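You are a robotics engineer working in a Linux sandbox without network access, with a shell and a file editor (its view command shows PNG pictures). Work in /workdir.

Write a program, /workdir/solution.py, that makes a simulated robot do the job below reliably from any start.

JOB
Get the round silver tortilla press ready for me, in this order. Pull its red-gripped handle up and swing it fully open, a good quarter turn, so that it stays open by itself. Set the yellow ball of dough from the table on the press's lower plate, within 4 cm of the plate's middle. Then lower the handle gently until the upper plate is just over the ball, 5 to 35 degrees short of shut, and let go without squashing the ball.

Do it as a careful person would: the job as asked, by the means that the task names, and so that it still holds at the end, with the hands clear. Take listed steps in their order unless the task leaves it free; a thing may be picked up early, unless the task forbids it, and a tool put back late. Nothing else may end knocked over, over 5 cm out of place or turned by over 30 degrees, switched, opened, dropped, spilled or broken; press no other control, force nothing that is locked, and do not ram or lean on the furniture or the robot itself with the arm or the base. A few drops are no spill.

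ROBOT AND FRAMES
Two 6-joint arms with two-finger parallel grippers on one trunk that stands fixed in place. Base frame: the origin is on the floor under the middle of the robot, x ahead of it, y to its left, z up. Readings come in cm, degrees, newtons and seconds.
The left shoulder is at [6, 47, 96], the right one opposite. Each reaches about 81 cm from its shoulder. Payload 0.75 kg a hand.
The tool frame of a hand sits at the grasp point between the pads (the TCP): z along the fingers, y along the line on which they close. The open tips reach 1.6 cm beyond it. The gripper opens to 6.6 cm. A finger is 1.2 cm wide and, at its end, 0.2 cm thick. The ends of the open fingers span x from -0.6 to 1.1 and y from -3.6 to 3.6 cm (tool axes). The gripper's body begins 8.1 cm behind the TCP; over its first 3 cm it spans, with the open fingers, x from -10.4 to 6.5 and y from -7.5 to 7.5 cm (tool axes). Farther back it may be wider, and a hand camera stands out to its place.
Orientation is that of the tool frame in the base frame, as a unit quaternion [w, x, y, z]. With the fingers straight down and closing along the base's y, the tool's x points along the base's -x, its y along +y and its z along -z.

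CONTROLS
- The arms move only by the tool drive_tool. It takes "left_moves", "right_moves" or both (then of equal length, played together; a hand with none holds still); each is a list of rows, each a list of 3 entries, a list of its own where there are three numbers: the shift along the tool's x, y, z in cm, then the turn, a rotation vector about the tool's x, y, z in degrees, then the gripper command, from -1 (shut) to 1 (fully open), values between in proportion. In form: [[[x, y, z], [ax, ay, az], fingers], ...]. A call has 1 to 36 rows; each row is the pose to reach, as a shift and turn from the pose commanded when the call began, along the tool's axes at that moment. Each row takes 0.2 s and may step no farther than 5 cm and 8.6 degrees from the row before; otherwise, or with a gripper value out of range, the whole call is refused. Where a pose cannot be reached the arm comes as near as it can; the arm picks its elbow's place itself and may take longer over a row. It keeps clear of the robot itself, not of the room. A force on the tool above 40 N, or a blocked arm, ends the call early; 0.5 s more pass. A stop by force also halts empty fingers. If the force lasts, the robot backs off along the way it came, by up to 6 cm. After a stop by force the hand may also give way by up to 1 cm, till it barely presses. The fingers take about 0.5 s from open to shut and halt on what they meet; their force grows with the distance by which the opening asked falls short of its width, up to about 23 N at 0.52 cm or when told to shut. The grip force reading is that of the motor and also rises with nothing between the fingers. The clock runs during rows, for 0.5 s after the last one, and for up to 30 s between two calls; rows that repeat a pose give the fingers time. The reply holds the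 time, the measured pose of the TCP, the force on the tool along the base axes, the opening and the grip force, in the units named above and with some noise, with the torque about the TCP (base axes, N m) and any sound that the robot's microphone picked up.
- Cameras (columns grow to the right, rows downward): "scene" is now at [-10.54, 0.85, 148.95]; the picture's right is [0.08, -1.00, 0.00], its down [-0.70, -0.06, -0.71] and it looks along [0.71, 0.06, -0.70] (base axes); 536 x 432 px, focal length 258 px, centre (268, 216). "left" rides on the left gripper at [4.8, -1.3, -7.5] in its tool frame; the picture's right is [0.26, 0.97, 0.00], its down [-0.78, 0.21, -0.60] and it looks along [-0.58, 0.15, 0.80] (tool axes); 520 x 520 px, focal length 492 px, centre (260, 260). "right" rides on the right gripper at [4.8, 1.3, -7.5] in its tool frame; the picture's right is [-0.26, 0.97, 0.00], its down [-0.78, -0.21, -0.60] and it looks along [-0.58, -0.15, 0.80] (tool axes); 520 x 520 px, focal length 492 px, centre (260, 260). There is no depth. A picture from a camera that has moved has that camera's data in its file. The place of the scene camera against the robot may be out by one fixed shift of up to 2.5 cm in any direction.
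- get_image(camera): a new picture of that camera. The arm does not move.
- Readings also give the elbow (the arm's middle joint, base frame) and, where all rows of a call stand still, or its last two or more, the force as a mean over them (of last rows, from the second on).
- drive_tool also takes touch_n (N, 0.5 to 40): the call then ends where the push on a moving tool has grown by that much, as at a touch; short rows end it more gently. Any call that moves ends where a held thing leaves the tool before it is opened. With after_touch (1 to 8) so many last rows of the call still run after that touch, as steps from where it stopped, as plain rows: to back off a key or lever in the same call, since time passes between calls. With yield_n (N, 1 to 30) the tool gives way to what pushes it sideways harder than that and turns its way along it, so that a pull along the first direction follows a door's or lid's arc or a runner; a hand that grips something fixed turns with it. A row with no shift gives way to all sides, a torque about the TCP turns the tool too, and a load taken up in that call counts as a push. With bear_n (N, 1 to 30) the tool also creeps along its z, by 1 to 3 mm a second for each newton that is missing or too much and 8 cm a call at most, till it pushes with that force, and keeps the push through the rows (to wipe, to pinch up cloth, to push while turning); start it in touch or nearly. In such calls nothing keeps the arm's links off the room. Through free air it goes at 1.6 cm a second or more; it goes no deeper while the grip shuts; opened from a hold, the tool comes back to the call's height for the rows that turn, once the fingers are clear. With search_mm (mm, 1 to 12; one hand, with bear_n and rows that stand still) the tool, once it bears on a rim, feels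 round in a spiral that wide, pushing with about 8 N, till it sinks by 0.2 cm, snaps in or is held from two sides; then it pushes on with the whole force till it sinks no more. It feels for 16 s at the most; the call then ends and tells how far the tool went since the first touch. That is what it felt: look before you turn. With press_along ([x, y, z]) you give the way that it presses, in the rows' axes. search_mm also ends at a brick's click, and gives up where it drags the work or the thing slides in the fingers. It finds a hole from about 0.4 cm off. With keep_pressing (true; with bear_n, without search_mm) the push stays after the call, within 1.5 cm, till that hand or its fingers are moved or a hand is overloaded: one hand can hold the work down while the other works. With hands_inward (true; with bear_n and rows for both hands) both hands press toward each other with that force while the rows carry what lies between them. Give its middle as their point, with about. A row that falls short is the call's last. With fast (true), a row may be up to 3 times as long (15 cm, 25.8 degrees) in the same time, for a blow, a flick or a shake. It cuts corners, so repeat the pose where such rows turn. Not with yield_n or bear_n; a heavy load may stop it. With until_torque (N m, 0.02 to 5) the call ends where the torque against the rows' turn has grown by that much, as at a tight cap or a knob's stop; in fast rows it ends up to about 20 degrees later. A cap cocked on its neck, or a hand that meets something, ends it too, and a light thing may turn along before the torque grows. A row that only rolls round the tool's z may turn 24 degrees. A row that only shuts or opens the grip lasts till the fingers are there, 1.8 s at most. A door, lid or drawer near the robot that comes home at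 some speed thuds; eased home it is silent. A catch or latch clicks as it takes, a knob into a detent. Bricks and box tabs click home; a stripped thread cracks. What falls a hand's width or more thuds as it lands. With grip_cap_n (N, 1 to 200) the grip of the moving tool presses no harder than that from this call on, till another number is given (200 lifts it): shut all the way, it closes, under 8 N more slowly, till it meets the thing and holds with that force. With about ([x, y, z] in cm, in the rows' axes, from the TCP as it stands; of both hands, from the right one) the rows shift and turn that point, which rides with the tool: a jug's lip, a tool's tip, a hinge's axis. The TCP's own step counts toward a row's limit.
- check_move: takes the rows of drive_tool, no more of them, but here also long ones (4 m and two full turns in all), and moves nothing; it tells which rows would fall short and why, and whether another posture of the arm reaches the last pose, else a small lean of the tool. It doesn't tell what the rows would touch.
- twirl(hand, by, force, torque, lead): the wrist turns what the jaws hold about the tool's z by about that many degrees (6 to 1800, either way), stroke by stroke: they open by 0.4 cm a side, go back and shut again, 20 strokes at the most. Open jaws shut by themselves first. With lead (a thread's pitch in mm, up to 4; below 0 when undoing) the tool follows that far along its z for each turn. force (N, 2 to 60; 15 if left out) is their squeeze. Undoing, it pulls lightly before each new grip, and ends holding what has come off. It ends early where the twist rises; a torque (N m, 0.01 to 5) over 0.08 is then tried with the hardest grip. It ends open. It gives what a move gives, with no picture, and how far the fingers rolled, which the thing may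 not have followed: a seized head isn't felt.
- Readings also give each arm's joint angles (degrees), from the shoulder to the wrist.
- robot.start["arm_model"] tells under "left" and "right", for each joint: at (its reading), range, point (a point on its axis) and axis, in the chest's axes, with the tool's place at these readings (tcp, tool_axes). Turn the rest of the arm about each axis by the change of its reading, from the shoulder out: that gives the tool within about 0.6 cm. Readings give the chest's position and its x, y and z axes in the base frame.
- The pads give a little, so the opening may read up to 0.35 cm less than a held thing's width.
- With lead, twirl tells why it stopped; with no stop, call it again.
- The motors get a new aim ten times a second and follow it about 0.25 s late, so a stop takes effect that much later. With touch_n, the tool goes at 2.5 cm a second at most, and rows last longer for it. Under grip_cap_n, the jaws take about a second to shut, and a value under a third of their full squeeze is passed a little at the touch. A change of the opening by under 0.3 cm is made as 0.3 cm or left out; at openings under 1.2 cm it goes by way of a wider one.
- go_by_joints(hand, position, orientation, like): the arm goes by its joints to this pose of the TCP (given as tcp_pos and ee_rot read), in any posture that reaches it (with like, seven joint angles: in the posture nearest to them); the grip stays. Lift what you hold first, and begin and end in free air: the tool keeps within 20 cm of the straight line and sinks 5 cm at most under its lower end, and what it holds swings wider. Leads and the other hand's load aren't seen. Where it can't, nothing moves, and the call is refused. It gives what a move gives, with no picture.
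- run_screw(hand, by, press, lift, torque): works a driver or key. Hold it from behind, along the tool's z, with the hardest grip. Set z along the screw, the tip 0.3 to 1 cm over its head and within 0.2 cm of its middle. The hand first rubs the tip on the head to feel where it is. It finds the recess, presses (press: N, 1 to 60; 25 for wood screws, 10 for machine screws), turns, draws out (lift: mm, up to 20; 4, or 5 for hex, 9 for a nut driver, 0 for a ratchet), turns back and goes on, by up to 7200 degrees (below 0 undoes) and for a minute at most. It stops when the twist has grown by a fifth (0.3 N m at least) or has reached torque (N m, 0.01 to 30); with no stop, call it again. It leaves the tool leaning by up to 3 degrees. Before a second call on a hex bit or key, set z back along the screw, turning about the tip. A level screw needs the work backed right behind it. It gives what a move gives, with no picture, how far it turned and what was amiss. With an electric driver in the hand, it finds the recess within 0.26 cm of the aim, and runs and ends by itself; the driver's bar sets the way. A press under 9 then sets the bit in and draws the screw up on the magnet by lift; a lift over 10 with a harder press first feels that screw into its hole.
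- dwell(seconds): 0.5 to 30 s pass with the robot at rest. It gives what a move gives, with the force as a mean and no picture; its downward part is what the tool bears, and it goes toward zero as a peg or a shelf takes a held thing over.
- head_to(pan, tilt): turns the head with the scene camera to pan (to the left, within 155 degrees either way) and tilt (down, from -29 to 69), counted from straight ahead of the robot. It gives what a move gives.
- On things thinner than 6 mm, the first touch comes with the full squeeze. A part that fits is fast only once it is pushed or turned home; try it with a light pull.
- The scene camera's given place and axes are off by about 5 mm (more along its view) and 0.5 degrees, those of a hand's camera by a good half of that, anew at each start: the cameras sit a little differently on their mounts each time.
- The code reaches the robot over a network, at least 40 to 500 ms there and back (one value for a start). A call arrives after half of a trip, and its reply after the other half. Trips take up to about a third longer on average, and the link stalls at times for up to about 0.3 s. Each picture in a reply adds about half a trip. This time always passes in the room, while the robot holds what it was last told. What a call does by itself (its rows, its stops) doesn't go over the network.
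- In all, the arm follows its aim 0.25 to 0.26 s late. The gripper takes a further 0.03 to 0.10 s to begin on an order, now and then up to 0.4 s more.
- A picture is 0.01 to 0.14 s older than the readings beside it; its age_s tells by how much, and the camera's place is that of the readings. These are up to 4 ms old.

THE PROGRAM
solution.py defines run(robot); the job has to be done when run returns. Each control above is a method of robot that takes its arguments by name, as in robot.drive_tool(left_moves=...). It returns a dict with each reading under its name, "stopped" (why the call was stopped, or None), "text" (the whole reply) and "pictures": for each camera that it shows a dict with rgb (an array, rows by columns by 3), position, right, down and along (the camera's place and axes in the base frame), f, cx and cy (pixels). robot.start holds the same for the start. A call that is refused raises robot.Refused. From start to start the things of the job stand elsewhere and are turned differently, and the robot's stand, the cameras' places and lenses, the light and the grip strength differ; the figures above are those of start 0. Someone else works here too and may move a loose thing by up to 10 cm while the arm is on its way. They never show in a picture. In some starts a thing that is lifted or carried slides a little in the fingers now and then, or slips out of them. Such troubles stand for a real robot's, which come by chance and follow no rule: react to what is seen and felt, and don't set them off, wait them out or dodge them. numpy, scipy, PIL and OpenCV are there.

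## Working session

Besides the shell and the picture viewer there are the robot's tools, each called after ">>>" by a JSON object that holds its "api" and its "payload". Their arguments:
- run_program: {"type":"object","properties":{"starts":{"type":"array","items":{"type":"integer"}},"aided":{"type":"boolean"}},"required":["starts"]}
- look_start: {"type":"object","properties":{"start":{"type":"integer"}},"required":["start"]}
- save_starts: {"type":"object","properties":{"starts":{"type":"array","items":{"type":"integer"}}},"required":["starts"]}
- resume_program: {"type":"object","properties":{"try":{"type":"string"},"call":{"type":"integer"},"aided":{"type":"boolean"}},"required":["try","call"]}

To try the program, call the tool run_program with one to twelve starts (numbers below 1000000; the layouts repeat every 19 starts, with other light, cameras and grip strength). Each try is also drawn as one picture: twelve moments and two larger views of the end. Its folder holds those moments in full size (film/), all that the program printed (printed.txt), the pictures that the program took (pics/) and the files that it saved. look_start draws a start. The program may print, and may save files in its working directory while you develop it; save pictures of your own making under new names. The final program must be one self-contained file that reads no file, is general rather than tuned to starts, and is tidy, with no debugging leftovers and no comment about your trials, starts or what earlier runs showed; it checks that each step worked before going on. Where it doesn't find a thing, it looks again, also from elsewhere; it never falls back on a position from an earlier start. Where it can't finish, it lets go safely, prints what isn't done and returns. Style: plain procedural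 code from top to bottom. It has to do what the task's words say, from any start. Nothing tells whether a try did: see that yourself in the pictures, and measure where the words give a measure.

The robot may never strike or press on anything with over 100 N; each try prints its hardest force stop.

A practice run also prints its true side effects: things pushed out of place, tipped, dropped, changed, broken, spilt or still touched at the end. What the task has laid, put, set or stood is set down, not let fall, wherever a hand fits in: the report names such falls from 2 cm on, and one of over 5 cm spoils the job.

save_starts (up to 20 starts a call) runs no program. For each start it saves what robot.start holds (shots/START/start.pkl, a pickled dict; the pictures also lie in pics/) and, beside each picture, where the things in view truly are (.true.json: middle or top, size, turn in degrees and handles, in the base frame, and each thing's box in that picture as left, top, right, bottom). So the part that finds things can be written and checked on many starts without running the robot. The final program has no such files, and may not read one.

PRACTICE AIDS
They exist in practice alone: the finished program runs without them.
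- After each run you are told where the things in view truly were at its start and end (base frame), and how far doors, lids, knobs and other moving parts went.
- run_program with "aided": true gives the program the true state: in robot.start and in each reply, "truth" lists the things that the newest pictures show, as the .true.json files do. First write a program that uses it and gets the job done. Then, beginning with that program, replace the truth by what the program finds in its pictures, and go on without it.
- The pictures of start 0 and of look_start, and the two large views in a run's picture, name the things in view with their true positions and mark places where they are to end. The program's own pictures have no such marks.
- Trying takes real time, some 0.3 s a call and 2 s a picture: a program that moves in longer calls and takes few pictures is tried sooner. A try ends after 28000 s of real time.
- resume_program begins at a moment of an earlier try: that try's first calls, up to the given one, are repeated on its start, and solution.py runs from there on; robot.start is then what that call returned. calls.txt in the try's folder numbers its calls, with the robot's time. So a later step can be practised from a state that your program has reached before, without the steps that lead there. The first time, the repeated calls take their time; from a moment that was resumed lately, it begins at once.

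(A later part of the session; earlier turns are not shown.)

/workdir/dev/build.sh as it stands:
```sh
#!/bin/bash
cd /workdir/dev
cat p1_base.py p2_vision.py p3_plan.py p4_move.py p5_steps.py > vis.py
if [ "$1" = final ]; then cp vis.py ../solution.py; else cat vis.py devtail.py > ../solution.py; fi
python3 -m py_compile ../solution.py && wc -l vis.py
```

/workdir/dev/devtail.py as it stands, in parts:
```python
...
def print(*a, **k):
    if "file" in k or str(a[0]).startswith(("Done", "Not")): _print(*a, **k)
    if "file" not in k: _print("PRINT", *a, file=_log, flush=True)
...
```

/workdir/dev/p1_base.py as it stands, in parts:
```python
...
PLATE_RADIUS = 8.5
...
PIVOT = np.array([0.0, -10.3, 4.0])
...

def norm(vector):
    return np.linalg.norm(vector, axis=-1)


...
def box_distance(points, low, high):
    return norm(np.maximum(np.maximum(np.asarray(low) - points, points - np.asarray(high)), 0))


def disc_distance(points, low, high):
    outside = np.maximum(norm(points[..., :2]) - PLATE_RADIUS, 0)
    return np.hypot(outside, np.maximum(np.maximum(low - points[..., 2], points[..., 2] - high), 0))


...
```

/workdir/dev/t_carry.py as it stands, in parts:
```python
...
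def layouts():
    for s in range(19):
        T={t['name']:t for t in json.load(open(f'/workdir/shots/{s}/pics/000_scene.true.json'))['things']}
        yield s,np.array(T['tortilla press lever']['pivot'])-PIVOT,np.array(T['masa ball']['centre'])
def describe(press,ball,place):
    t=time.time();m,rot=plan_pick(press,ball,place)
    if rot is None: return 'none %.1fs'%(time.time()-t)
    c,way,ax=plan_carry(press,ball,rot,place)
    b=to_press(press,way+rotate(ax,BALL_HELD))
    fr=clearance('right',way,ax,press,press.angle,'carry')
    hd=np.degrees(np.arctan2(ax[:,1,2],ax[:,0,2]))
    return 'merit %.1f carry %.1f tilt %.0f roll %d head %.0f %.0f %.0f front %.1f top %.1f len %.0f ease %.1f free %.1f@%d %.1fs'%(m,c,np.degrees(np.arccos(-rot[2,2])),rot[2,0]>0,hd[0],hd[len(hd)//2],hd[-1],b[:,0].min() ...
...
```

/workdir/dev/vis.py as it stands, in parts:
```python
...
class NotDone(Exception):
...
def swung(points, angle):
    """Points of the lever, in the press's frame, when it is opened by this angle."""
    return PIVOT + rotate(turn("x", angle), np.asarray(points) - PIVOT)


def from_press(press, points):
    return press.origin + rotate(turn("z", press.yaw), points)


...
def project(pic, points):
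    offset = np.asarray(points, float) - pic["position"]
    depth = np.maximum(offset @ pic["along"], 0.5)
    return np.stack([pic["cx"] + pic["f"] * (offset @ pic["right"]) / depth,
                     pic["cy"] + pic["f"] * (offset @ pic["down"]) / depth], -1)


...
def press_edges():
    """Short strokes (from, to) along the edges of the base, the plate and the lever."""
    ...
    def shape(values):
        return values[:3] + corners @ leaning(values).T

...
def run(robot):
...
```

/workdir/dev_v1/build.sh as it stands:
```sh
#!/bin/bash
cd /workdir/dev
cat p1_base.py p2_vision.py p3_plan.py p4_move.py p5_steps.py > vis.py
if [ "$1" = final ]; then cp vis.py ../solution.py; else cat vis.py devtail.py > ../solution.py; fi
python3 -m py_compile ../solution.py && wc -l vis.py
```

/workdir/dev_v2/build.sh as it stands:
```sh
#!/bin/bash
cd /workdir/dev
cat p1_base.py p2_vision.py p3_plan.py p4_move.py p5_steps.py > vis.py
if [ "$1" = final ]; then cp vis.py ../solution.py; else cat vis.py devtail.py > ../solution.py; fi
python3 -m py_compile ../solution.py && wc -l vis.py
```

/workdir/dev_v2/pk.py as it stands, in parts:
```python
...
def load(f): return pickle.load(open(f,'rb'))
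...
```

```bash
cd /workdir/dev && cat p2_vision.py devtail.py
```

```text
# ---------------------------------------------------------------- pictures

def project(pic, points):
    offset = np.asarray(points, float) - pic["position"]
    depth = np.maximum(offset @ pic["along"], 0.5)
    return np.stack([pic["cx"] + pic["f"] * (offset @ pic["right"]) / depth,
                     pic["cy"] + pic["f"] * (offset @ pic["down"]) / depth], -1)


def on_level(pic, pixels, z):
    """Where the rays through these pixels meet the height z."""
    pixels = np.asarray(pixels, float)
    ray = (pic["along"] + (pixels[..., :1] - pic["cx"]) / pic["f"] * pic["right"]
           + (pixels[..., 1:] - pic["cy"]) / pic["f"] * pic["down"])
    return pic["position"] + ray * ((z - pic["position"][2]) / ray[..., 2])[..., None]


def sample(image, pixels, outside=0.0):
    return map_coordinates(image, [pixels[..., 1] - 0.5, pixels[..., 0] - 0.5], order=1, cval=outside)


def shrunk(pic, factor):
    small = cv2.resize(np.asarray(pic["rgb"]), None, fx=1 / factor, fy=1 / factor, interpolation=cv2.INTER_AREA)
    return dict(pic, rgb=small, **{key: pic[key] / factor for key in ("f", "cx", "cy")})


def log_colours(pic, blur):
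    smooth = cv2.GaussianBlur(np.asarray(pic["rgb"], np.float32), (0, 0), blur)
    return np.moveaxis(np.log(smooth + 10.0), -1, 0)


def redness(pic, blur):
    red, green, blue = log_colours(pic, blur)
    return red - green - 1.5 * abs(green - blue)


def yellowness(pic, blur):
    red, green, blue = log_colours(pic, blur)
    return green - blue - 1.5 * abs(red - green)


def edge_normals(pixels):
    """Unit normals of a line of pixels, to the right as the line runs."""
    way = np.gradient(pixels, axis=-2)
    return way[..., ::-1] * [1, -1] / norm(way)[..., None]


def refine(score, start, spreads, axes=np.eye(3)):
    """Climb a score by ever finer random tries. score takes the tries and their spread."""
    rng, best = np.random.default_rng(0), np.asarray(start, float)
    for spread in spreads:
        tries = best + np.vstack([np.zeros(len(best)), spread * rng.normal(size=(150, len(best))) @ axes])
        scores = score(tries, spread)
        best = tries[np.argmax(scores)]
    return best, scores.max()


def press_edges():
    """Short strokes (from, to) along the edges of the base, the plate and the lever."""
    def strokes(corners, counts):
        pairs = zip(corners, np.roll(corners, -1, axis=0), counts)
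        line = np.vstack([np.linspace(a, b, n, endpoint=False) for a, b, n in pairs])
        return np.stack([line, np.roll(line, -1, axis=0)], axis=1)

    (x0, y0, _), (x1, y1, z) = BASE
    base = strokes(np.array([[x0, y0, z], [x1, y0, z], [x1, y1, z], [x0, y1, z]]), [14, 20, 14, 20])
    plate = strokes(ring(PLATE_RADIUS, PLATE_Z, 40), [1] * 40)
    lid = strokes(ring(PLATE_RADIUS, LID_Z, 40), [1] * 40)
    rod = np.linspace([0, 6.0, 5.6], [0, 11.5, 6.55], 6)
    rod = np.vstack([np.stack([rod[:-1], rod[1:]], axis=1) + [x, 0, 0] for x in (-0.7, 0.7)])
    return np.vstack([base, plate]), np.vstack([lid, rod])


def press_match(pic, slopes, red, glare, guesses):
    """How well each guess (x, y, yaw, lever angle) agrees with the edges and the red in a picture."""
    def pixels(points):
        origin = np.c_[guesses[:, :2], np.full(len(guesses), TABLE_Z)]
        return project(pic, origin[:, None] + points @ inverse(turn("z", guesses[:, 2])))

    def lever(points):
        return PIVOT + (points.reshape(-1, 3) - PIVOT) @ inverse(turn("x", guesses[:, 3]))

    fixed, moving = press_edges()
    ends = np.concatenate([pixels(fixed.reshape(-1, 3)), pixels(lever(moving))], axis=1)
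    middle, way = (ends[:, ::2] + ends[:, 1::2]) / 2, ends[:, 1::2] - ends[:, ::2]
    way /= norm(way)[..., None] + 1e-9
    strength = 0.0
    for by_row, by_column in slopes:
        dv, du = sample(by_row, middle), sample(by_column, middle)
        across, along = du * way[..., 1] - dv * way[..., 0], du * way[..., 0] + dv * way[..., 1]
        strength = strength + across ** 2 - along ** 2
    strength = np.sqrt(np.maximum(strength, 0))
    edges = np.maximum(strength / (strength + 0.03), 0.25 * sample(glare, middle)).mean(axis=1)

    spots = [(x, y, 0) for x in (0, -2.8, 2.8) for y in np.linspace(-3.9, 3.9, 7)] + [(0, -5.3, 0), (0, 5.3, 0)]
    seen = sample(red, pixels(lever(GRIP + rotate(turn("x", GRIP_SLOPE), spots))))
    return edges + 0.3 * (seen[:, :7].mean(axis=1) - seen[:, 7:21].mean(axis=1) - 0.5 * seen[:, 21:].mean(axis=1))


def find_press(pic, known=None, least=0.5, doubt=0.5):
    """The press and its lever's angle in a picture taken from above, or None.

    A known press is taken to stand where it stood, within the doubt, unless the picture clearly shows otherwise.
    """
    red = np.clip(redness(pic, 0.7) / 0.6, 0, 1)
    glare = np.clip((np.min(log_colours(pic, 1.0), axis=0) - 5.48) / 0.07, 0, 1)
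    count, _, stats, centres = cv2.connectedComponentsWithStats((red > 0.55).astype(np.uint8))
    yaws = np.arange(-180, 180, 4.0) if known is None else known.yaw + np.arange(-20, 21, 2.0)
    angles = np.arange(0, FULLY_OPEN + 1, 7.5 if known is None else 2.5)
    yaw, angle = (grid.ravel() for grid in np.meshgrid(yaws, angles))
    grip = rotate(turn("z", yaw), swung(GRIP, angle))
    guesses = [np.empty((0, 4))]
    if known is not None:
        guesses.append(np.c_[np.tile(known.origin[:2], (len(yaw), 1)), yaw, angle])
    for i in range(1, count):
        origin = on_level(pic, centres[i] + 0.5, TABLE_Z + grip[:, 2]) - grip
        area = stats[i, cv2.CC_STAT_AREA] * (norm(origin + grip - pic["position"]) / pic["f"]) ** 2
        likely = (area > 7) & (area < 60) & (abs(origin[:, 0] - 42) < 22) & (abs(origin[:, 1]) < 25)
        if known is not None:
            likely &= norm(origin[:, :2] - known.origin[:2]) < 15
        guesses.append(np.c_[origin[:, :2], yaw, angle][likely])
    guesses = np.vstack(guesses)
    if not len(guesses):
        return None

    def slopes_at(blur):
        r, g, b = log_colours(pic, blur)
        return [np.gradient(0.6 * g), np.gradient(1.5 * (r - b))]

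    def match(tries, _):
        beyond = np.maximum(abs(tries[:, 3] - FULLY_OPEN / 2) - FULLY_OPEN / 2 - 2, 0)
        score = press_match(pic, slopes, red, glare, tries) - 0.01 * beyond
        if known is None:
            return score
        turned = np.maximum(abs(tries[:, 2] - known.yaw) - doubt, 0)
        shifted = np.maximum(norm(tries[:, :2] - known.origin[:2]) - doubt, 0)
        return score - np.minimum(0.02 * turned + 0.05 * shifted, 0.12) - 0.008 * turned

    slopes = slopes_at(1.5)
    ranked = guesses[np.argsort(-match(guesses, None))]
    slopes = slopes_at(0.9)
    fits = [refine(match, guess, np.geomspace(1.0, 0.08, 7), np.diag([0.7, 0.7, 2, 2.5])) for guess in ranked[:4]]
    (x, y, yaw, angle), score = max(fits, key=lambda fit: fit[1])
    if score < least:
        return None
    if known is not None and abs(yaw - known.yaw) < 3:
        yaw = known.yaw
    return SimpleNamespace(origin=np.array([x, y, TABLE_Z]), yaw=yaw, angle=angle if angle > 4 else 0.0, match=score)


def ball_match(pic, places, hidden=None):
    """How much yellower than its surroundings a ball at each place looks."""
    middle = project(pic, places)
    size = BALL_RADIUS * pic["f"] / np.maximum((places - pic["position"]) @ pic["along"], 3.0)
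    blur = float(np.clip(np.median(size) / 12, 0.7, 2.5))
    yellow, light = yellowness(pic, blur), log_colours(pic, blur)[1]
    if hidden is not None:
        yellow[hidden] = np.nan

    def values(image, radius, count):
        return sample(image, middle[:, None] + size[:, None, None] * ring(radius, 0, count)[:, :2], np.nan)

    def quantile(rows, share):
        seen = np.isfinite(rows).sum(axis=1)
        value = np.sort(rows, axis=1)[np.arange(len(rows)), (share * np.maximum(seen - 1, 0)).astype(int)]
        return np.where(seen >= 0.4 * rows.shape[1], value, np.nan)

    inner = np.hstack([values(yellow, 0.25, 5), values(yellow, 0.62, 12)])
    outer = values(yellow, 1.4, 24)
    darker = quantile(values(light, 1.4, 12), 0.5) - quantile(values(light, 0.4, 7), 0.7)
    score = quantile(inner, 0.15) - quantile(outer, 0.85) - 0.5 * np.maximum(darker - 0.15, 0)
    return np.nan_to_num(score, nan=-1.0)


def rest_height(press, places):
    """Height of the ball's middle where it rests at these places: on table, base or lower plate."""
    local = to_press(press, places)
    on_base = np.all((local[..., :2] > BASE[0, :2]) & (local[..., :2] < BASE[1, :2]), axis=-1)
    floor = np.where(norm(local[..., :2]) < PLATE_RADIUS, PLATE_Z, np.where(on_base, BASE[1, 2], 0.0))
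    return press.origin[2] + floor + BALL_HALF_HEIGHT


def find_ball(pic, press, hidden=None):
    """The ball's middle in a picture of the table round the press, or None."""
    x, y = np.meshgrid(np.arange(-17, 20, 0.4), np.arange(-52, 22, 0.4))
    places = press.origin + np.c_[x.ravel(), y.ravel(), np.zeros(x.size)]
    places[:, 2] = rest_height(press, places)
    score = ball_match(pic, places, hidden)
    best = np.argmax(score)
    if score[best] < 0.08:
        return None
    near = (norm(places[:, :2] - places[best, :2]) < 2) & (score > 0.6 * score[best])
    return np.r_[places[near, :2].mean(axis=0), places[best, 2]]


def finger_mask(pic, pos, rot, opening):
    """The pixels that the hand's own fingers cover, with a margin."""
    mask = np.zeros(pic["rgb"].shape[:2], np.uint8)
    for side in (-1, 1):
        corners = [(x, side * (opening / 2 + y), z)
                   for z, xs, ys in ((1.7, (-0.6, 0.7), (0, 0.25)), (-4.5, (-2.6, 2.8), (0, 2.6)))
                   for x in xs for y in ys]
        pixels = project(pic, pos + np.array(corners) @ rot.T)
        cv2.fillConvexPoly(mask, cv2.convexHull(np.round(pixels).astype(np.int32)), 1)
    return cv2.dilate(mask, np.ones((35, 35), np.uint8)) > 0


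def outline(mask, hidden, seed):
    """Free boundary pixels of the patch of a mask that most overlaps the convex polygon seed."""
    mask = cv2.morphologyEx(mask.astype(np.uint8), cv2.MORPH_OPEN, np.ones((5, 5), np.uint8))
    count, labels = cv2.connectedComponents(mask)
    wanted = cv2.fillConvexPoly(np.zeros_like(mask), cv2.convexHull(np.round(seed).astype(np.int32)), 1)
    overlap = np.bincount(labels[wanted > 0], minlength=count + 1)[1:]
    if overlap.max() < 150:
        return np.empty((0, 2))
    patch = (labels == 1 + np.argmax(overlap)).astype(np.uint8)
    contours, _ = cv2.findContours(patch, cv2.RETR_EXTERNAL, cv2.CHAIN_APPROX_NONE)
    points = max(contours, key=len)[:, 0]
    inside = np.all((points > 3) & (points < np.array(mask.shape[::-1]) - 4), axis=1)
    return points[inside & ~hidden[points[:, 1], points[:, 0]]][::2] + 0.5


def fit_outline(pic, points, shape, start, doubt):
    """Fit a convex shape, whose first parameters are its place, to boundary pixels.

    Gives the parameters and the share of the pixels that fit.
    """
    def misses(values):
        corners = project(pic, shape(values))
        corners = corners[cv2.convexHull(corners.astype(np.float32), returnPoints=False)[:, 0]]
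        sides = np.roll(corners, -1, axis=0) - corners
        normals = np.c_[sides[:, 1], -sides[:, 0]] / norm(sides)[:, None]
        return (points @ normals.T - (corners * normals).sum(axis=1)).max(axis=1) + 0.5

    values, blur = start, max(4.0, 0.13 * pic["f"] / norm(start[:3] - pic["position"]))
    for loss, scale in (("soft_l1", 1.5 * blur), ("cauchy", 0.5 * blur)):
        values = least_squares(lambda v: np.r_[misses(v), 4 * (v - start) / doubt], values,
                               loss=loss, f_scale=scale, x_scale=doubt, max_nfev=40).x
    return values, np.mean(abs(misses(values)) < blur)


def locate_grip(pic, hidden, middle, axes, doubt):
    """The grip's middle and axes from a hand camera, given where it is expected; or None."""
    octagon = ring(GRIP_RADIUS, 0, 8) @ turn("z", 22.5)
    corners = np.vstack([octagon[:, [0, 2, 1]] + [0, end * GRIP_LENGTH / 2, 0] for end in (-1, 1)])

    def leaning(values):
        return axes @ as_matrix([values[3], 0, values[4]])

    def shape(values):
        return values[:3] + corners @ leaning(values).T

    seed = project(pic, middle + np.vstack([corners + [x, 0, z] for x in (-doubt, doubt)
                                            for z in (-doubt, doubt)]) @ axes.T)
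    points = outline(redness(pic, 1.0) > 0.3, hidden, seed)
    if len(points) < 60:
        return None
    for slid in (0, -2.5, 2.5):
        start = np.r_[middle + slid * axes[:, 1], 0, 0]
        values, share = fit_outline(pic, points, shape, start, np.r_[[doubt] * 3, 4, 4])
        if share > 0.7 and norm(values[:3] - middle) < 4 * doubt + 1 and norm(values[3:]) < 25:
            return values[:3], leaning(values)
    return None


def locate_ball(pic, hidden, middle, doubt):
    """The ball's middle from a hand camera, given where it is expected; or None."""
    red, green, blue = log_colours(pic, 1.0)
    colours = np.where(hidden, np.nan, [0.5 * green, 2 * (green - blue), 3 * (red - green)])
    shape = np.vstack([ring(BALL_RADIUS, 0), *(ring(BALL_END_RADIUS, z * BALL_HALF_HEIGHT) for z in (-1, 1))])
    sight = middle - pic["position"]

    def outline_match(places, spread):
        pixels = project(pic, places[0] + shape)
        hull = cv2.convexHull(pixels.astype(np.float32), returnPoints=False)[:, 0]
        hull = np.r_[hull, hull[0]]
        way = np.r_[0, np.cumsum(norm(np.diff(pixels[hull], axis=0)))]
        rim = np.stack([np.interp(np.linspace(0, way[-1], 80), way, c) for c in shape[hull].T], -1)
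        pixels = project(pic, places[:, None] + rim)
        gap = max(0.7 * spread * pic["f"] / norm(sight), 2.0) * edge_normals(pixels[0])
        step = np.stack([sample(c, pixels - gap, np.nan) - sample(c, pixels + gap, np.nan) for c in colours], -1)
        yellower = step[..., 1] - step[..., 2]
        match = norm(step) / (norm(step) + 0.12) + 0.5 * yellower / (abs(yellower) + 0.2)
        return np.nansum(match, axis=1) / np.maximum(np.isfinite(match).sum(axis=1), 40)

    steps = np.linspace(-doubt, doubt, 21)
    places = middle + np.array(list(itertools.product(steps, steps, (-1, 0, 1))))
    axes = np.array([pic["right"], pic["down"], 0.7 * sight / BALL_RADIUS])
    fits = [refine(outline_match, start, np.geomspace(0.4, 0.02, 8), axes)
            for start in (middle, places[np.argmax(ball_match(pic, places, hidden))])]
    found, match = max(fits, key=lambda fit: fit[1])
    locate_ball.match = match
    return found if match > 0.7 and abs(found[2] - middle[2]) < 4.5 else None


def camera_error(pic, pos, rot, hand, opening):
    """How far a hand camera is from its given place, in the tool frame, judged by its open fingers."""
    light = np.log(cv2.GaussianBlur(np.max(pic["rgb"], axis=2).astype(np.float32), (0, 0), 1.2) + 10)
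    edges, sides = [], []
    for side in (-1, 1):
        corners = np.array([[1.57, 0.52, -1.0], [0.84, 0.02, 1.62], [-0.17, 0, 1.62], [-0.69, 0, -2.0]])
        corners[3, 0] -= 0.24 * side * SIDE[hand]
        corners[:, 1] = side * (corners[:, 1] + opening / 2)
        edges += list(np.linspace(corners[:-1], corners[1:], 12, axis=1)[:, 1:-1])
        sides += [-side] * 3

    def contrast(errors, spread):
        pixels = project(pic, pos + (np.array(edges) - errors[:, None, None]) @ rot.T)
        gap = max(30 * spread, 1.2) * np.array(sides)[:, None, None] * edge_normals(pixels)
        step = sample(light, pixels + gap, np.nan) - sample(light, pixels - gap, np.nan)
        return np.nan_to_num(step).clip(-1, 1).mean(axis=(1, 2))

    error, match = refine(contrast, np.zeros(3), np.geomspace(0.3, 0.01, 9))
    camera_error.match = match
    return error if match > 0.25 and norm(error) < 1.3 else np.zeros(3)


# ---- development logging
import functools, json as _json, pickle as _pickle
_log = open("log.txt", "w")
_truth = {}
def _w(*a):
    print(*a, file=_log, flush=True)
def _f(x):
    if isinstance(x, np.ndarray): return str(np.round(x, 2).tolist()) if x.size <= 4 else f"<{x.shape}>"
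    if isinstance(x, SimpleNamespace):
        return f"P({_f(x.origin)} yaw {x.yaw:.1f} ang {x.angle:.1f} {np.round(getattr(x,'match',()),2)})" if hasattr(x, "origin") else ""
    if isinstance(x, dict): return ""
    if isinstance(x, (tuple, list)): return "(" + " ".join(_f(v) for v in x) + ")"
    if isinstance(x, float): return f"{x:.2f}"
    return str(x)
class _Proxy:
    def __init__(s, r): s._r = r; s.start = r.start; s.Refused = r.Refused; s.n = 0
    def __getattr__(s, k):
        f = getattr(s._r, k)
        def g(**kw):
            s.n += 1
            r = f(**kw)
            if k == "get_image":
                T = {t["name"]: t for t in r.get("truth", [])}; _truth.update(T)
                L, B, P = T.get("tortilla press lever"), T.get("masa ball"), T.get("tortilla press plate")
                _w(f"   #{s.n} pic {kw['camera']}", "| TRUE lever", L and (L["now"], L["pivot"], L["handles"][0]), "plate", P and P.get("top"), "ball", B and (B["centre"], B["size"], B["tilt"]))
            elif k == "drive_tool":
                h = "left" if "left_moves" in kw else "right"
                ex = [l for l in r["text"].split("\n") if not l.startswith(("left_", "right_", "chest", "head pan", "t:", "left joints", "right joints"))]
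                _w(f"   #{s.n} t={r['t']} {h} n={len(kw[h+'_moves'])} p={r[h+'_tcp_pos']} F={r[h+'_ft_force']} w={r[h+'_gripper_width']} g={r[h+'_grasp_force']} q={r[h+'_joint angles']}", r["stopped"] or "", ex or "")
            else: _w(f"   #{s.n}", k, kw)
            return r
        return g
def _trace(name):
    f = globals()[name]
    def g(*a, **k):
        r = f(*a, **k)
        _w(name, _f([v for v in a if not isinstance(v, dict)]), "->", _f(r))
        return r
    globals()[name] = g
def _keep(name):
    f = globals()[name]
    def g(*a, **k):
        r = f(*a, **k)
        _pickle.dump((name, a, r, dict(_truth)), open(f"{name}_{_proxy.n:03d}.pkl", "wb"))
        return r
    globals()[name] = g
for _n in ("find_press", "find_ball", "locate_grip", "locate_ball"): _keep(_n)
for _n in ("find_press", "find_ball", "see_grip", "see_ball", "settle", "travel", "choose_hold", "plan_pick", "take_grip", "take_ball", "ball_in_hand", "swing", "rest_lever", "search_ball", "set_ball_down", "camera_error"): _trace(_n)
_run, _print = run, print
def print(*a, **k):
    if "file" in k or str(a[0]).startswith(("Done", "Not")): _print(*a, **k)
    if "file" not in k: _print("PRINT", *a, file=_log, flush=True)
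def run(robot):
    global _proxy
    _proxy = _Proxy(robot)
    _run(_proxy)
    if _SIDEVIEW and _rig[0].press.angle < 35:
        rig = _rig[0]; press = press_for(rig, "right")
        rot = turn("z", 50) @ turn("y", -50) @ DOWN @ turn("z", 0)
        if travel(rig, "right", from_press(press, [0, 0, 4.4]) - rot @ [-9, 0, 15], rot, press): picture(rig, "right")
        park(rig, "right")
_SIDEVIEW = False
_rig = []
_survey = survey
def survey(rig):
    _rig[:] = [rig]
    return _survey(rig)
```

```bash
cd /workdir/dev && cat t_carry.py; nproc; cat lg.sh; ls ../runs | tail -20; ls ../shots/19 ../shots/19/*
```

```text
import json,glob,time,sys
from vis import *
def layouts():
    for s in range(19):
        T={t['name']:t for t in json.load(open(f'/workdir/shots/{s}/pics/000_scene.true.json'))['things']}
        yield s,np.array(T['tortilla press lever']['pivot'])-PIVOT,np.array(T['masa ball']['centre'])
def describe(press,ball,place):
    t=time.time();m,rot=plan_pick(press,ball,place)
    if rot is None: return 'none %.1fs'%(time.time()-t)
    c,way,ax=plan_carry(press,ball,rot,place)
    b=to_press(press,way+rotate(ax,BALL_HELD))
    fr=clearance('right',way,ax,press,press.angle,'carry')
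    hd=np.degrees(np.arctan2(ax[:,1,2],ax[:,0,2]))
    return 'merit %.1f carry %.1f tilt %.0f roll %d head %.0f %.0f %.0f front %.1f top %.1f len %.0f ease %.1f free %.1f@%d %.1fs'%(m,c,np.degrees(np.arccos(-rot[2,2])),rot[2,0]>0,hd[0],hd[len(hd)//2],hd[-1],b[:,0].min(),b[:,2].max()-1.6,norm(np.diff(b,axis=0)).sum(),ease('right',way,ax),fr.min(),fr.argmin(),time.time()-t)
if __name__=='__main__':
  for s,O,B in layouts():
    press=SimpleNamespace(origin=O,yaw=0.,angle=105.)
    if s%2==int(sys.argv[1]): print(s,O[:2],(B-O)[:2].round(0),describe(press,B,O+[0,0,4.4]),flush=True)
2
#!/bin/bash
# compact log: lg.sh RUN [from] [to]
sed 's/ q=\[[^]]*\] */ /; s/<(3, 3)>//; s/P([^)]*)) ->/) ->/; s/ plate \[[^]]*\]//; s/, \[4.7, 4.7, 3.2\]//; s/TRUE lever/L/' /workdir/runs/$1/log.txt | sed 's/^\(see_grip\|take_ball\|swing\|plan_pick\|rest_lever\) (\(.*\)P([^)]*)/\1 (\2/' | sed "s/ \['stops so far[^]]*\]//; s/(the readings are from after the stop)//" | sed -n "${2:-1},${3:-9999}p" | cut -c1-${4:-230}
006_start0
007_start0
009_start0
010_start0
011_start18
011_start19
011_start3
011_start7
011_start8
011_start9
012_start19
012_start3
012_start8
012_start9
013_start12
013_start14
013_start19
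013_start2
013_start4
013_start9
../shots/19/start.pkl

../shots/19:
pics
start.pkl

../shots/19/pics:
000_left.json
000_left.png
000_left.true.json
000_right.json
000_right.png
000_right.true.json
000_scene.json
000_scene.png
000_scene.true.json
```

```bash
cd /workdir/dev && ./build.sh && cat > t_prof.py <<'E'
import cProfile,pstats
from t_carry import *
s,O,B=list(layouts())[0]
press=SimpleNamespace(origin=O,yaw=0.,angle=105.)
cProfile.run('print(describe(press,B,O+[0,0,4.4]))','/tmp/p')
pstats.Stats('/tmp/p').sort_stats('tottime').print_stats(12)
E
OMP_NUM_THREADS=1 python3 t_prof.py
```

```text
1168 vis.py
merit -0.7 carry -0.9 tilt 46 roll 0 head 0 -18 -14 front -10.9 top 4.3 len 47 ease 2.3 free 1.5@19 9.5s
Sun Dec 27 00:51:08 2026    /tmp/p

         48496 function calls (48486 primitive calls) in 9.456 seconds

   Ordered by: internal time
   List reduced from 133 to 12 due to restriction <12>

   ncalls  tottime  percall  cumtime  percall filename:lineno(function)
      530    2.625    0.005    4.272    0.008 /workdir/dev/vis.py:180(box_distance)
     1894    2.040    0.001    2.040    0.001 {method 'reduce' of 'numpy.ufunc' objects}
      106    1.338    0.013    8.681    0.082 /workdir/dev/vis.py:198(clearance)
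      212    0.629    0.003    1.567    0.007 /workdir/dev/vis.py:184(disc_distance)
      106    0.548    0.005    4.863    0.046 /workdir/dev/vis.py:189(press_distance)
      219    0.339    0.002    0.347    0.002 /workdir/dev/vis.py:124(to_press)
      212    0.275    0.001    0.473    0.002 /workdir/dev/vis.py:150(posture)
       96    0.168    0.002    9.397    0.098 /workdir/dev/vis.py:657(merit)
     1268    0.162    0.000    0.183    0.000 /workdir/dev/vis.py:77(turn)
     1058    0.098    0.000    0.098    0.000 {built-in method numpy.array}
      306    0.083    0.000    0.083    0.000 /workdir/dev/vis.py:90(rotate)
```

```bash
cd /workdir/dev && python3 - <<'E'
import re
s=open('p1_base.py').read()
s=s.replace('''def norm(vector):
    return np.linalg.norm(vector, axis=-1)
''','''def norm(vector):
    return np.sqrt(np.einsum("...i,...i", vector, vector))
''')
s=s.replace('''    return norm(np.maximum(np.maximum(np.asarray(low) - points, points - np.asarray(high)), 0))
''','''    return np.sqrt(sum((points[..., i] - np.clip(points[..., i], low[i], high[i])) ** 2 for i in range(3)))
''')
s=s.replace('''    outside = np.maximum(norm(points[..., :2]) - PLATE_RADIUS, 0)
    return np.hypot(outside, np.maximum(np.maximum(low - points[..., 2], points[..., 2] - high), 0))
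''','''    outside = np.maximum(norm(points[..., :2]) - PLATE_RADIUS, 0)
    return np.sqrt(outside ** 2 + (points[..., 2] - np.clip(points[..., 2], low, high)) ** 2)
''')
open('p1_base.py','w').write(s)
E
./build.sh; OMP_NUM_THREADS=1 python3 t_prof.py; (OMP_NUM_THREADS=1 python3 t_carry.py 0 > /tmp/c0 & OMP_NUM_THREADS=1 python3 t_carry.py 1 > /tmp/c1; wait); sort -n /tmp/c0 /tmp/c1
```

```text
1168 vis.py
merit -0.7 carry -0.9 tilt 46 roll 0 head 0 -18 -14 front -10.9 top 4.3 len 47 ease 2.3 free 1.5@19 5.2s
Sun Dec 27 00:51:25 2026    /tmp/p

         55617 function calls (55607 primitive calls) in 5.194 seconds

   Ordered by: internal time
   List reduced from 134 to 12 due to restriction <12>

   ncalls  tottime  percall  cumtime  percall filename:lineno(function)
      106    1.218    0.011    4.570    0.043 /workdir/dev/vis.py:198(clearance)
     2120    0.592    0.000    1.075    0.001 /workdir/dev/vis.py:181(<genexpr>)
      106    0.442    0.004    2.045    0.019 /workdir/dev/vis.py:189(press_distance)
      853    0.391    0.000    0.391    0.000 {method 'reduce' of 'numpy.ufunc' objects}
      219    0.330    0.002    0.337    0.002 /workdir/dev/vis.py:124(to_press)
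      212    0.272    0.001    0.635    0.003 /workdir/dev/vis.py:184(disc_distance)
      212    0.248    0.001    0.404    0.002 /workdir/dev/vis.py:150(posture)
      511    0.220    0.000    0.220    0.000 {built-in method numpy._core._multiarray_umath.c_einsum}
     1268    0.132    0.000    0.151    0.000 /workdir/dev/vis.py:77(turn)
       96    0.112    0.001    5.147    0.054 /workdir/dev/vis.py:657(merit)
      530    0.112    0.000    1.187    0.002 {built-in method builtins.sum}


0 [43.  0.] [  8. -35.] merit -0.7 carry -0.9 tilt 46 roll 0 head 0 -18 -14 front -10.9 top 4.3 len 47 ease 2.3 free 1.5@19 4.8s
1 [43.  0.] [  4. -30.] merit -0.7 carry -0.9 tilt 46 roll 0 head 0 -18 -21 front -9.4 top 4.3 len 41 ease 1.4 free 1.6@27 4.8s
2 [38.  0.] [ -4. -21.] merit -1.0 carry -1.2 tilt 35 roll 0 head 15 5 -18 front -10.3 top 5.6 len 32 ease 2.2 free 1.5@12 3.6s
3 [33.  0.] [  8. -18.] none 3.6s
4 [38. -5.] [  4. -33.] merit -1.3 carry -1.5 tilt 35 roll 0 head -15 2 -9 front -10.6 top 4.8 len 45 ease 2.5 free 1.4@16 6.1s
5 [43.  5.] [ -1. -25.] merit -0.7 carry -0.9 tilt 35 roll 0 head 0 -26 4 front -11.8 top 4.3 len 37 ease 1.4 free 1.5@18 4.7s
6 [43.  0.] [  1. -37.] merit -0.8 carry -1.0 tilt 46 roll 0 head -15 -28 -15 front -10.2 top 4.3 len 45 ease 2.3 free 1.5@16 5.6s
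7 [38.  5.] [  4. -27.] merit -1.2 carry -1.4 tilt 35 roll 0 head 0 -5 1 front -10.7 top 5.3 len 42 ease 2.2 free 1.5@14 6.3s
8 [43.  5.] [  5. -17.] none 2.9s
9 [48. -5.] [ -4. -34.] merit -0.6 carry -0.9 tilt 35 roll 1 head -15 -15 -11 front -10.8 top 4.3 len 41 ease 2.2 free 1.5@27 5.6s
10 [43.  5.] [  3. -29.] merit -0.7 carry -0.9 tilt 46 roll 0 head 0 -9 0 front -10.2 top 4.3 len 41 ease 1.8 free 1.5@16 5.5s
11 [43.  0.] [  2. -23.] merit -0.6 carry -0.8 tilt 46 roll 0 head 15 -27 -10 front -11.1 top 4.3 len 37 ease 2.9 free 1.5@16 4.9s
12 [33.  0.] [  4. -29.] merit -1.6 carry -1.8 tilt 35 roll 0 head 0 10 -14 front -10.9 top 5.7 len 43 ease 2.0 free 1.4@28 6.6s
13 [38. -5.] [  7. -30.] merit -1.3 carry -1.5 tilt 35 roll 0 head -15 -3 -7 front -11.0 top 4.9 len 47 ease 2.7 free 1.5@15 6.5s
14 [38.  0.] [  6. -18.] none 3.7s
15 [43.  5.] [  0. -39.] merit -0.8 carry -1.0 tilt 46 roll 0 head -15 -19 -1 front -10.6 top 4.3 len 48 ease 1.6 free 1.6@26 5.7s
16 [38.  5.] [  9. -27.] merit -1.2 carry -1.4 tilt 35 roll 0 head 0 7 2 front -10.9 top 5.1 len 45 ease 2.3 free 1.5@24 6.4s
17 [43.  0.] [  7. -32.] merit -0.7 carry -0.9 tilt 46 roll 0 head 0 -14 -9 front -11.3 top 4.3 len 45 ease 2.9 free 1.5@23 5.9s
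18 [43. -5.] [ -5. -21.] merit -2.7 carry -2.2 tilt 24 roll 0 head 135 36 -7 front -11.7 top 6.9 len 38 ease 1.3 free 1.4@20 5.6s
```

```bash
cd /workdir/dev && cat > t_clear.py <<'E'
from t_carry import *
for s,O,B in layouts():
    if s not in (3,8,14,18): continue
    press=SimpleNamespace(origin=O,yaw=0.,angle=105.)
    b=B-O
    C=O+[np.clip(b[0],-3,3),PIVOT[1]-21,1.6]
    print(s,O[:2],b.round(1),'\n  to clearing',describe(press,B,C),'\n  on',describe(press,C,O+[0,0,4.4]),flush=True)
O=np.array([38,0,76.]);press=SimpleNamespace(origin=O,yaw=0.,angle=105.)
for b in [(-5,2,4.4),(5,-3,4.4),(0,6,4.4),(-11,0,1.6),(-11.5,-10,1.6),(-6,10,2.7),(0,17,1.6),(12,-20,1.6),(-12,-35,1.6),(14,-42,1.6),(12,0,1.6)]:
    print(b,describe(press,O+b,O+[0,0,4.4]),flush=True)
E
python3 t_clear.py
```

```text
3 [33.  0.] [  8.1 -18.2   1.6] 
  to clearing merit -0.2 carry -0.3 tilt 46 roll 0 head 60 60 65 front 3.0 top 1.5 len 14 ease 2.1 free 1.6@24 3.7s 
  on merit -1.7 carry -1.9 tilt 35 roll 0 head 0 14 -10 front -9.6 top 6.0 len 44 ease 2.6 free 1.3@19 5.7s
8 [43.  5.] [  5.3 -17.    1.6] 
  to clearing merit -0.4 carry -0.3 tilt 46 roll 0 head 90 91 94 front 3.0 top 1.6 len 15 ease 6.8 free 1.6@24 2.4s 
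  on merit -0.7 carry -0.9 tilt 46 roll 0 head 0 -9 1 front -10.1 top 4.3 len 42 ease 1.8 free 1.5@29 4.9s
14 [38.  0.] [  5.8 -17.8   1.6] 
  to clearing merit -0.2 carry -0.2 tilt 46 roll 0 head 60 57 58 front 3.0 top 1.5 len 14 ease 3.1 free 1.6@16 2.6s 
  on merit -1.2 carry -1.4 tilt 35 roll 0 head -15 -1 -9 front -10.4 top 5.0 len 43 ease 3.7 free 1.4@27 6.1s
18 [43. -5.] [ -4.8 -21.2   1.6] 
  to clearing merit -0.1 carry -0.2 tilt 35 roll 0 head 60 58 58 front -4.8 top 1.5 len 10 ease 2.2 free 1.6@24 4.3s 
  on merit -0.7 carry -0.9 tilt 35 roll 0 head -15 -17 -18 front -11.8 top 4.3 len 40 ease 3.1 free 1.5@20 5.7s
(-5, 2, 4.4) merit 0.2 carry -0.1 tilt 24 roll 0 head 0 0 0 front -5.0 top 4.3 len 5 ease 3.8 free 1.8@0 4.4s
(5, -3, 4.4) merit -0.8 carry -0.4 tilt 24 roll 1 head -15 -14 -15 front 0.0 top 4.3 len 6 ease 2.7 free 1.1@0 4.3s
(0, 6, 4.4) merit 0.1 carry -0.1 tilt 24 roll 0 head 30 29 30 front -0.1 top 4.3 len 6 ease 2.5 free 1.6@16 3.4s
(-11, 0, 1.6) merit -0.9 carry -0.6 tilt 12 roll 0 head 165 149 140 front -11.6 top 4.8 len 14 ease 1.5 free 1.2@0 3.7s
(-11.5, -10, 1.6) merit -2.9 carry -1.7 tilt 12 roll 0 head 30 18 42 front -12.0 top 4.6 len 22 ease 3.2 free 0.7@0 3.0s
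(-6, 10, 2.7) merit -0.2 carry -0.3 tilt 24 roll 0 head 75 77 67 front -6.0 top 5.0 len 13 ease 2.8 free 1.6@10 1.4s
(0, 17, 1.6) merit -1.5 carry -0.7 tilt 46 roll 0 head 45 38 12 front -0.2 top 4.6 len 18 ease 1.0 free 1.6@20 2.3s
(12, -20, 1.6) merit -2.0 carry -2.2 tilt 24 roll 0 head 45 -9 -19 front -12.5 top 6.1 len 54 ease 1.3 free 1.3@22 6.2s
(-12, -35, 1.6) merit -3.2 carry -3.1 tilt 24 roll 0 head 120 26 4 front -12.0 top 8.3 len 44 ease 1.3 free 1.5@27 6.4s
(14, -42, 1.6) merit -1.5 carry -1.8 tilt 24 roll 1 head -15 5 -32 front -12.2 top 4.3 len 59 ease 1.3 free 1.4@20 5.3s
(12, 0, 1.6) merit -0.6 carry -0.3 tilt 35 roll 0 head 0 2 9 front 0.0 top 4.7 len 14 ease 1.5 free 1.5@12 1.8s
```

```bash
cd /workdir/runs && ls 013_start19 | grep -v pkl; cat 013_start19/printed.txt | tail -20; cd ../dev; ./lg.sh 013_start19 | sed -n '/plan_pick/,$p' | head -90
```

```text
calls.txt
film
film.png
log.txt
pics
printed.txt
solution.py
Not done: set the ball on the plate, lower the handle. Reason: the ball can't be found.
plan_pick ( [48.87, -34.52, 78.14] [45.64, 0.78, 80.94]) -> (4.24 )
PRINT merit 4.2
   #42 t=101.9 right n=17 p=[38.32, -31.75, 86.22] F=[-9.0, -6.4, 2.8] w=6.59 g=0.1 
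travel ( right [38.38, -31.71, 85.29]  ) -> True
   #43 pic right | L (105.0, [43.0, -10.3, 80.0], [43.0, -20.3, 104.6]) ball ([50.5, -34.7, 77.6], 0)
see_ball ( [48.87, -34.52, 78.14] 5.00) -> [51.39, -36.35, 77.84]
   #44 t=105.2 right n=11 p=[47.5, -35.02, 81.88] F=[-10.7, -3.1, 4.7] w=6.59 g=0.0 
   #45 t=106.1 right n=1 p=[47.89, -35.25, 81.97] F=[-4.2, -0.1, 5.8] w=6.59 g=0.1 
   #46 t=107.1 right n=1 p=[47.79, -35.31, 81.86] F=[2.6, 3.8, 3.2] w=6.59 g=0.0 
settle ( right [47.62, -35.33, 81.84]  0.25) -> True
   #47 pic right | L (105.0, [43.0, -10.3, 80.0], [43.0, -20.3, 104.6]) ball ([50.5, -34.7, 77.6], 0)
see_ball ( [51.39, -36.35, 77.84] 2.00) -> [51.41, -36.28, 77.64]
   #48 t=109.0 right n=4 p=[50.01, -36.22, 79.47] F=[-10.4, -2.9, 6.4] w=6.59 g=0.1 
   #49 t=109.9 right n=1 p=[50.26, -36.06, 79.63] F=[-8.7, -3.0, 3.5] w=6.59 g=0.0 
settle ( right [50.35, -36.0, 79.79]  0.25) -> True
   #50 pic right | L (105.0, [43.0, -10.3, 80.0], [43.0, -20.3, 104.6]) ball ([50.5, -34.7, 77.6], 0)
see_ball ( [51.41, -36.28, 77.64] 1.00) -> [51.44, -36.15, 77.54]
   #51 t=111.7 right n=2 p=[51.31, -36.02, 78.73] F=[-9.0, -1.5, 6.2] w=6.59 g=0.1 
   #52 t=112.6 right n=1 p=[51.34, -36.09, 78.33] F=[-10.3, -5.9, 5.9] w=6.59 g=0.1 
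settle ( right [51.25, -36.1, 78.37]  0.25) -> True
   #53 t=116.7 right n=10 p=[51.41, -36.1, 78.31] F=[-5.4, -2.6, 5.7] w=4.49 g=2.7 
   #54 pic right | L (105.0, [43.0, -10.3, 80.0], [43.0, -20.3, 104.6]) ball ([50.6, -34.8, 77.6], 0)
see_ball ( [51.61, -36.15, 77.48] 1.00) -> [51.58, -36.18, 77.7]
ball_in_hand () -> [0.18, -0.03, 0.61]
take_ball (  [48.87, -34.52, 78.14] ) -> [0.18, -0.03, 0.61]
PRINT miss [ 2.72 -1.66 -0.43] held [ 0.18 -0.03  0.61]
   #55 t=122.2 right n=22 p=[34.33, -19.38, 83.2] F=[-5.8, -11.3, 2.3] w=4.49 g=3.5 
   #56 t=125.5 right n=18 p=[35.89, -3.0, 84.29] F=[1.4, 6.4, -0.5] w=2.73 g=0.1 stopped in row 10 (right hand): the held thing left the tool; the commanded pose is now the measured one ['heard: thud', 'stopped in row 10 (right ha
ball_in_hand () -> None
ball_in_hand () -> None
   #57 t=127.1 right n=4 p=[33.82, -3.01, 86.03] F=[2.4, 1.4, -8.6] w=0.0 g=25.6 
   #58 t=130.0 right n=5 p=[33.74, -3.01, 86.13] F=[-2.9, -7.5, -1.3] w=6.59 g=0.0 
   #59 t=132.5 right n=8 p=[30.19, -2.02, 91.79] F=[0.8, 1.0, -9.1] w=6.59 g=0.1 
   #60 pic right | L (105.0, [43.0, -10.3, 80.0], [43.0, -20.3, 104.6]) ball ([32.6, 23.5, 2.1], 109)
see_ball ( [36.07, -3.07, 77.77] 2.00) -> None
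set_ball_down ( [36.07, -3.07, 77.77] ) -> False
   #61 t=137.8 right n=20 p=[29.0, -45.15, 110.3] F=[-2.6, 0.9, -8.2] w=6.59 g=0.1 
travel ( right [29.0, -45.0, 110.0]  ) -> True
   #62 pic scene | L (105.0, [43.0, -10.3, 80.0], [43.0, -20.3, 104.6]) ball None
find_press () -> P([43.89, 1.94, 76.0] yaw 0.1 ang 106.6 0.74)
find_ball () -> None
   #63 t=142.3 right n=13 p=[32.95, -19.27, 107.53] F=[-9.8, -10.1, -6.7] w=6.59 g=0.1 
travel ( right [33.34, -18.88, 106.54]  ) -> True
   #64 pic right | L (105.0, [43.0, -10.3, 80.0], [43.0, -20.3, 104.6]) ball None
find_press (P([45.54, 0.81, 76.54] yaw 0.1 ang 106.6 []) 0.25 4.00) -> P([41.2, 0.44, 76.0] yaw 0.1 ang 105.3 0.47)
find_ball (P([41.2, 0.44, 76.0] yaw 0.1 ang 105.3 0.47) <(520, 520)>) -> None
   #65 t=145.7 right n=8 p=[34.07, -30.53, 107.0] F=[11.8, 7.2, 3.8] w=6.59 g=0.1 
travel ( right [33.61, -30.69, 106.54]  ) -> True
   #66 pic right | L (105.0, [43.0, -10.3, 80.0], [43.0, -20.3, 104.6]) ball None
find_press (P([45.54, 0.81, 76.54] yaw 0.1 ang 106.6 []) 0.25 4.00) -> None
find_ball (P([45.54, 0.81, 76.54] yaw 0.1 ang 106.6 []) <(520, 520)>) -> None
   #67 t=150.2 right n=14 p=[28.54, -3.6, 105.15] F=[-7.9, -19.3, -9.8] w=6.59 g=0.0 
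travel ( right [28.45, -3.18, 104.0]  ) -> True
   #68 pic right | L (105.0, [43.0, -10.3, 80.0], [43.0, -20.3, 104.6]) ball None
find_press (P([45.54, 0.81, 76.54] yaw 0.1 ang 106.6 []) 0.25 4.00) -> P([43.42, 0.63, 76.0] yaw 0.1 ang 67.4 0.38)
find_ball (P([43.42, 0.63, 76.0] yaw 0.1 ang 67.4 0.38) <(520, 520)>) -> None
   #69 t=153.3 right n=8 p=[23.8, -16.39, 106.99] F=[7.2, 14.7, 3.6] w=6.59 g=0.0 
travel ( right [23.58, -16.71, 106.54]  ) -> True
   #70 pic right | L (105.0, [43.0, -10.3, 80.0], [43.0, -20.3, 104.6]) ball None
find_press (P([45.54, 0.81, 76.54] yaw 0.1 ang 106.6 []) 0.25 4.00) -> P([45.32, -0.88, 76.0] yaw 4.0 ang 77.9 0.3)
find_ball (P([45.32, -0.88, 76.0] yaw 4.0 ang 77.9 0.3) <(520, 520)>) -> None
   #71 t=157.0 right n=11 p=[39.23, -31.75, 104.94] F=[-7.6, -1.9, 0.5] w=6.59 g=0.0 
travel ( right [39.6, -31.52, 104.0]  ) -> True
   #72 pic right | L (105.0, [43.0, -10.3, 80.0], [43.0, -20.3, 104.6]) ball None
find_press (P([45.54, 0.81, 76.54] yaw 0.1 ang 106.6 []) 0.25 4.00) -> None
find_ball (P([45.54, 0.81, 76.54] yaw 0.1 ang 106.6 []) <(520, 520)>) -> None
   #73 t=162.4 right n=19 p=[25.75, 3.67, 101.6] F=[-5.6, -19.4, -5.4] w=6.59 g=0.1 
travel ( right [25.62, 4.21, 100.62]  ) -> True
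   #74 pic right | L (105.0, [43.0, -10.3, 80.0], [43.0, -20.3, 104.6]) ball None
find_press (P([45.54, 0.81, 76.54] yaw 0.1 ang 106.6 []) 0.25 4.00) -> P([44.05, 1.56, 76.0] yaw 3.8 ang 31.4 0.3)
find_ball (P([44.05, 1.56, 76.0] yaw 3.8 ang 31.4 0.3) <(520, 520)>) -> None
PRINT Not done: set the ball on the plate, lower the handle. Reason: the ball can't be found.
   #75 t=168.4 right n=22 p=[29.76, -41.38, 111.51] F=[11.4, 4.2, 6.4] w=6.59 g=0.0 
   #76 t=169.6 right n=2 p=[29.26, -45.14, 110.58] F=[9.1, 1.5, 4.7] w=6.59 g=0.0 
travel ( right [29.0, -45.0, 110.0]  ) -> True
```

```bash
cd /workdir/dev && cat pk.py; ls ../runs/*/find_press_*.pkl | wc -l; python3 - <<'E'
import glob,pickle,numpy as np
from vis import *
for f in sorted(glob.glob('../runs/*/find_press_*.pkl')):
    try: n,a,r,T=pickle.load(open(f,'rb'))
    except Exception as e: print(f,e); continue
    if a[0]['rgb'].shape[0]==130: print(f, r and (r.origin.round(1),round(r.yaw,1),round(r.angle,1),round(getattr(r,'match',0),2)), T.get('tortilla press lever',{}).get('pivot'))
E
```

```text
import sys,pickle,glob,cv2,numpy as np
import vis
from vis import *
def load(f): return pickle.load(open(f,'rb'))
def draw(f,redo=False,k=None):
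    name,a,r,T=load(f);pic=a[0]
    if redo: r=getattr(vis,name)(*a)
    im=np.ascontiguousarray(pic['rgb']).copy()
    if name=='locate_ball' and r is not None:
        barrel = np.vstack([ring(BALL_RADIUS, 0), *(ring(BALL_END_RADIUS, z * BALL_HALF_HEIGHT) for z in (-1, 1))])
        cv2.polylines(im,[cv2.convexHull(np.round((project(pic,r+barrel)-.5)*16).astype(np.int32))],True,(0,255,0),1,cv2.LINE_AA,4)
    if name=='locate_grip' and r is not None:
        octagon = ring(GRIP_RADIUS, 0, 8) @ turn("z", 22.5)
        corners = np.vstack([octagon[:, [0, 2, 1]] + [0, end * GRIP_LENGTH / 2, 0] for end in (-1, 1)])
        cv2.polylines(im,[cv2.convexHull(np.round((project(pic,r[0]+corners@r[1].T)-.5)*16).astype(np.int32))],True,(0,255,0),1,cv2.LINE_AA,4)
    if name=='find_ball' and r is not None: cv2.circle(im,tuple(project(pic,r).astype(int)),12,(0,255,0),1)
    if name=='find_press' and r is not None:
        fx,m=press_edges()
        for u in project(pic,from_press(r,np.vstack([fx[:,0],swung(m[:,0],r.angle)]))): im[int(np.clip(u[1],0,431)),int(np.clip(u[0],0,535))]=(0,255,0)
    if name.startswith('find'):
        u=project(pic,[42,-10,80]).astype(int);x0=int(np.clip(u[0]-110,0,316));y0=int(np.clip(u[1]-120,0,212))
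        im=cv2.resize(im[y0:y0+220,x0:x0+220],(520,520),interpolation=cv2.INTER_CUBIC)
    cv2.putText(im,f.split('/')[-2][4:]+' '+f[-7:-4]+(' NONE' if r is None else ''),(5,510),0,.7,(0,255,255),2)
    return im
def sheet(files,cols=4,size=390,redo=False,out='/tmp/m.png'):
    ims=[cv2.resize(draw(f,redo),(size,size),interpolation=cv2.INTER_AREA) for f in files]
    while len(ims)%cols: ims.append(ims[0]*0)
    cv2.imwrite(out,np.vstack([np.hstack(ims[i:i+cols]) for i in range(0,len(ims),cols)])[:,:,::-1])
if __name__=='__main__':
    redo='-r' in sys.argv;A=[x for x in sys.argv[1:] if x!='-r']
    sheet(A[2:],int(A[0]),int(A[1]),redo)
188
../runs/012_start19/find_press_048.pkl (array([41.8, -0.5, 76. ]), np.float64(10.4), np.float64(102.4), np.float64(0.34)) [43.0, -10.3, 80.0]
../runs/012_start19/find_press_050.pkl None [43.0, -10.3, 80.0]
../runs/012_start19/find_press_060.pkl (array([42.3, -0.5, 76. ]), np.float64(10.8), np.float64(102.3), np.float64(0.34)) [43.0, -10.3, 80.0]
../runs/012_start19/find_press_082.pkl (array([41.6, -0.6, 76. ]), np.float64(10.8), np.float64(102.1), np.float64(0.34)) [43.0, -10.3, 80.0]
../runs/012_start19/find_press_101.pkl (array([41.4, -0.6, 76. ]), np.float64(10.7), np.float64(102.0), np.float64(0.35)) [43.0, -10.3, 80.0]
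../runs/012_start3/find_press_045.pkl (array([33.4, -0.8, 76. ]), np.float64(-5.5), np.float64(106.5), np.float64(0.41)) [33.0, -10.3, 80.0]
../runs/012_start3/find_press_081.pkl (array([32.9, -0. , 76. ]), np.float64(-2.8), np.float64(106.6), np.float64(0.53)) [33.0, -10.3, 80.0]
../runs/013_start14/find_press_040.pkl (array([36.6,  0.6, 76. ]), np.float64(-0.4), np.float64(104.9), np.float64(0.52)) [38.0, -10.3, 80.0]
../runs/013_start19/find_press_039.pkl (array([41.3,  0.4, 76. ]), np.float64(0.1), np.float64(105.2), np.float64(0.46)) [43.0, -10.3, 80.0]
../runs/013_start19/find_press_041.pkl None [43.0, -10.3, 80.0]
../runs/013_start19/find_press_064.pkl (array([41.2,  0.4, 76. ]), np.float64(0.1), np.float64(105.3), np.float64(0.47)) [43.0, -10.3, 80.0]
../runs/013_start19/find_press_066.pkl None [43.0, -10.3, 80.0]
../runs/013_start19/find_press_068.pkl (array([43.4,  0.6, 76. ]), np.float64(0.1), np.float64(67.4), np.float64(0.38)) [43.0, -10.3, 80.0]
../runs/013_start19/find_press_070.pkl (array([45.3, -0.9, 76. ]), np.float64(4.0), np.float64(77.9), np.float64(0.3)) [43.0, -10.3, 80.0]
../runs/013_start19/find_press_072.pkl None [43.0, -10.3, 80.0]
../runs/013_start19/find_press_074.pkl (array([44.1,  1.6, 76. ]), np.float64(3.8), np.float64(31.4), np.float64(0.3)) [43.0, -10.3, 80.0]
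```

```bash
cd /workdir/dev && python3 - <<'E'
import glob,pickle,numpy as np,cv2
from vis import *
fs=['012_start3/find_press_045','012_start3/find_press_081','013_start14/find_press_040']+['013_start19/find_press_0%d'%i for i in (39,41,66,68,70,74)]
ims=[]
for f in fs:
    n,a,r,T=pickle.load(open('../runs/'+f+'.pkl','rb'))
    pic=a[0];im=cv2.resize(np.ascontiguousarray(pic['rgb']),(390,390),interpolation=cv2.INTER_CUBIC)
    if r:
        fx,m=press_edges()
        for u in project(pic,from_press(r,np.vstack([fx[:,0],swung(m[:,0],r.angle)])))*3: cv2.circle(im,tuple(int(v) for v in u),1,(0,200,0),-1)
    cv2.putText(im,f[4:].replace('find_press',''),(5,380),0,.6,(255,0,255),2);ims.append(im)
cv2.imwrite('/tmp/m.png',np.vstack([np.hstack(ims[i:i+3]) for i in (0,3,6)])[:,:,::-1])
E
```

```text
(no output)
```

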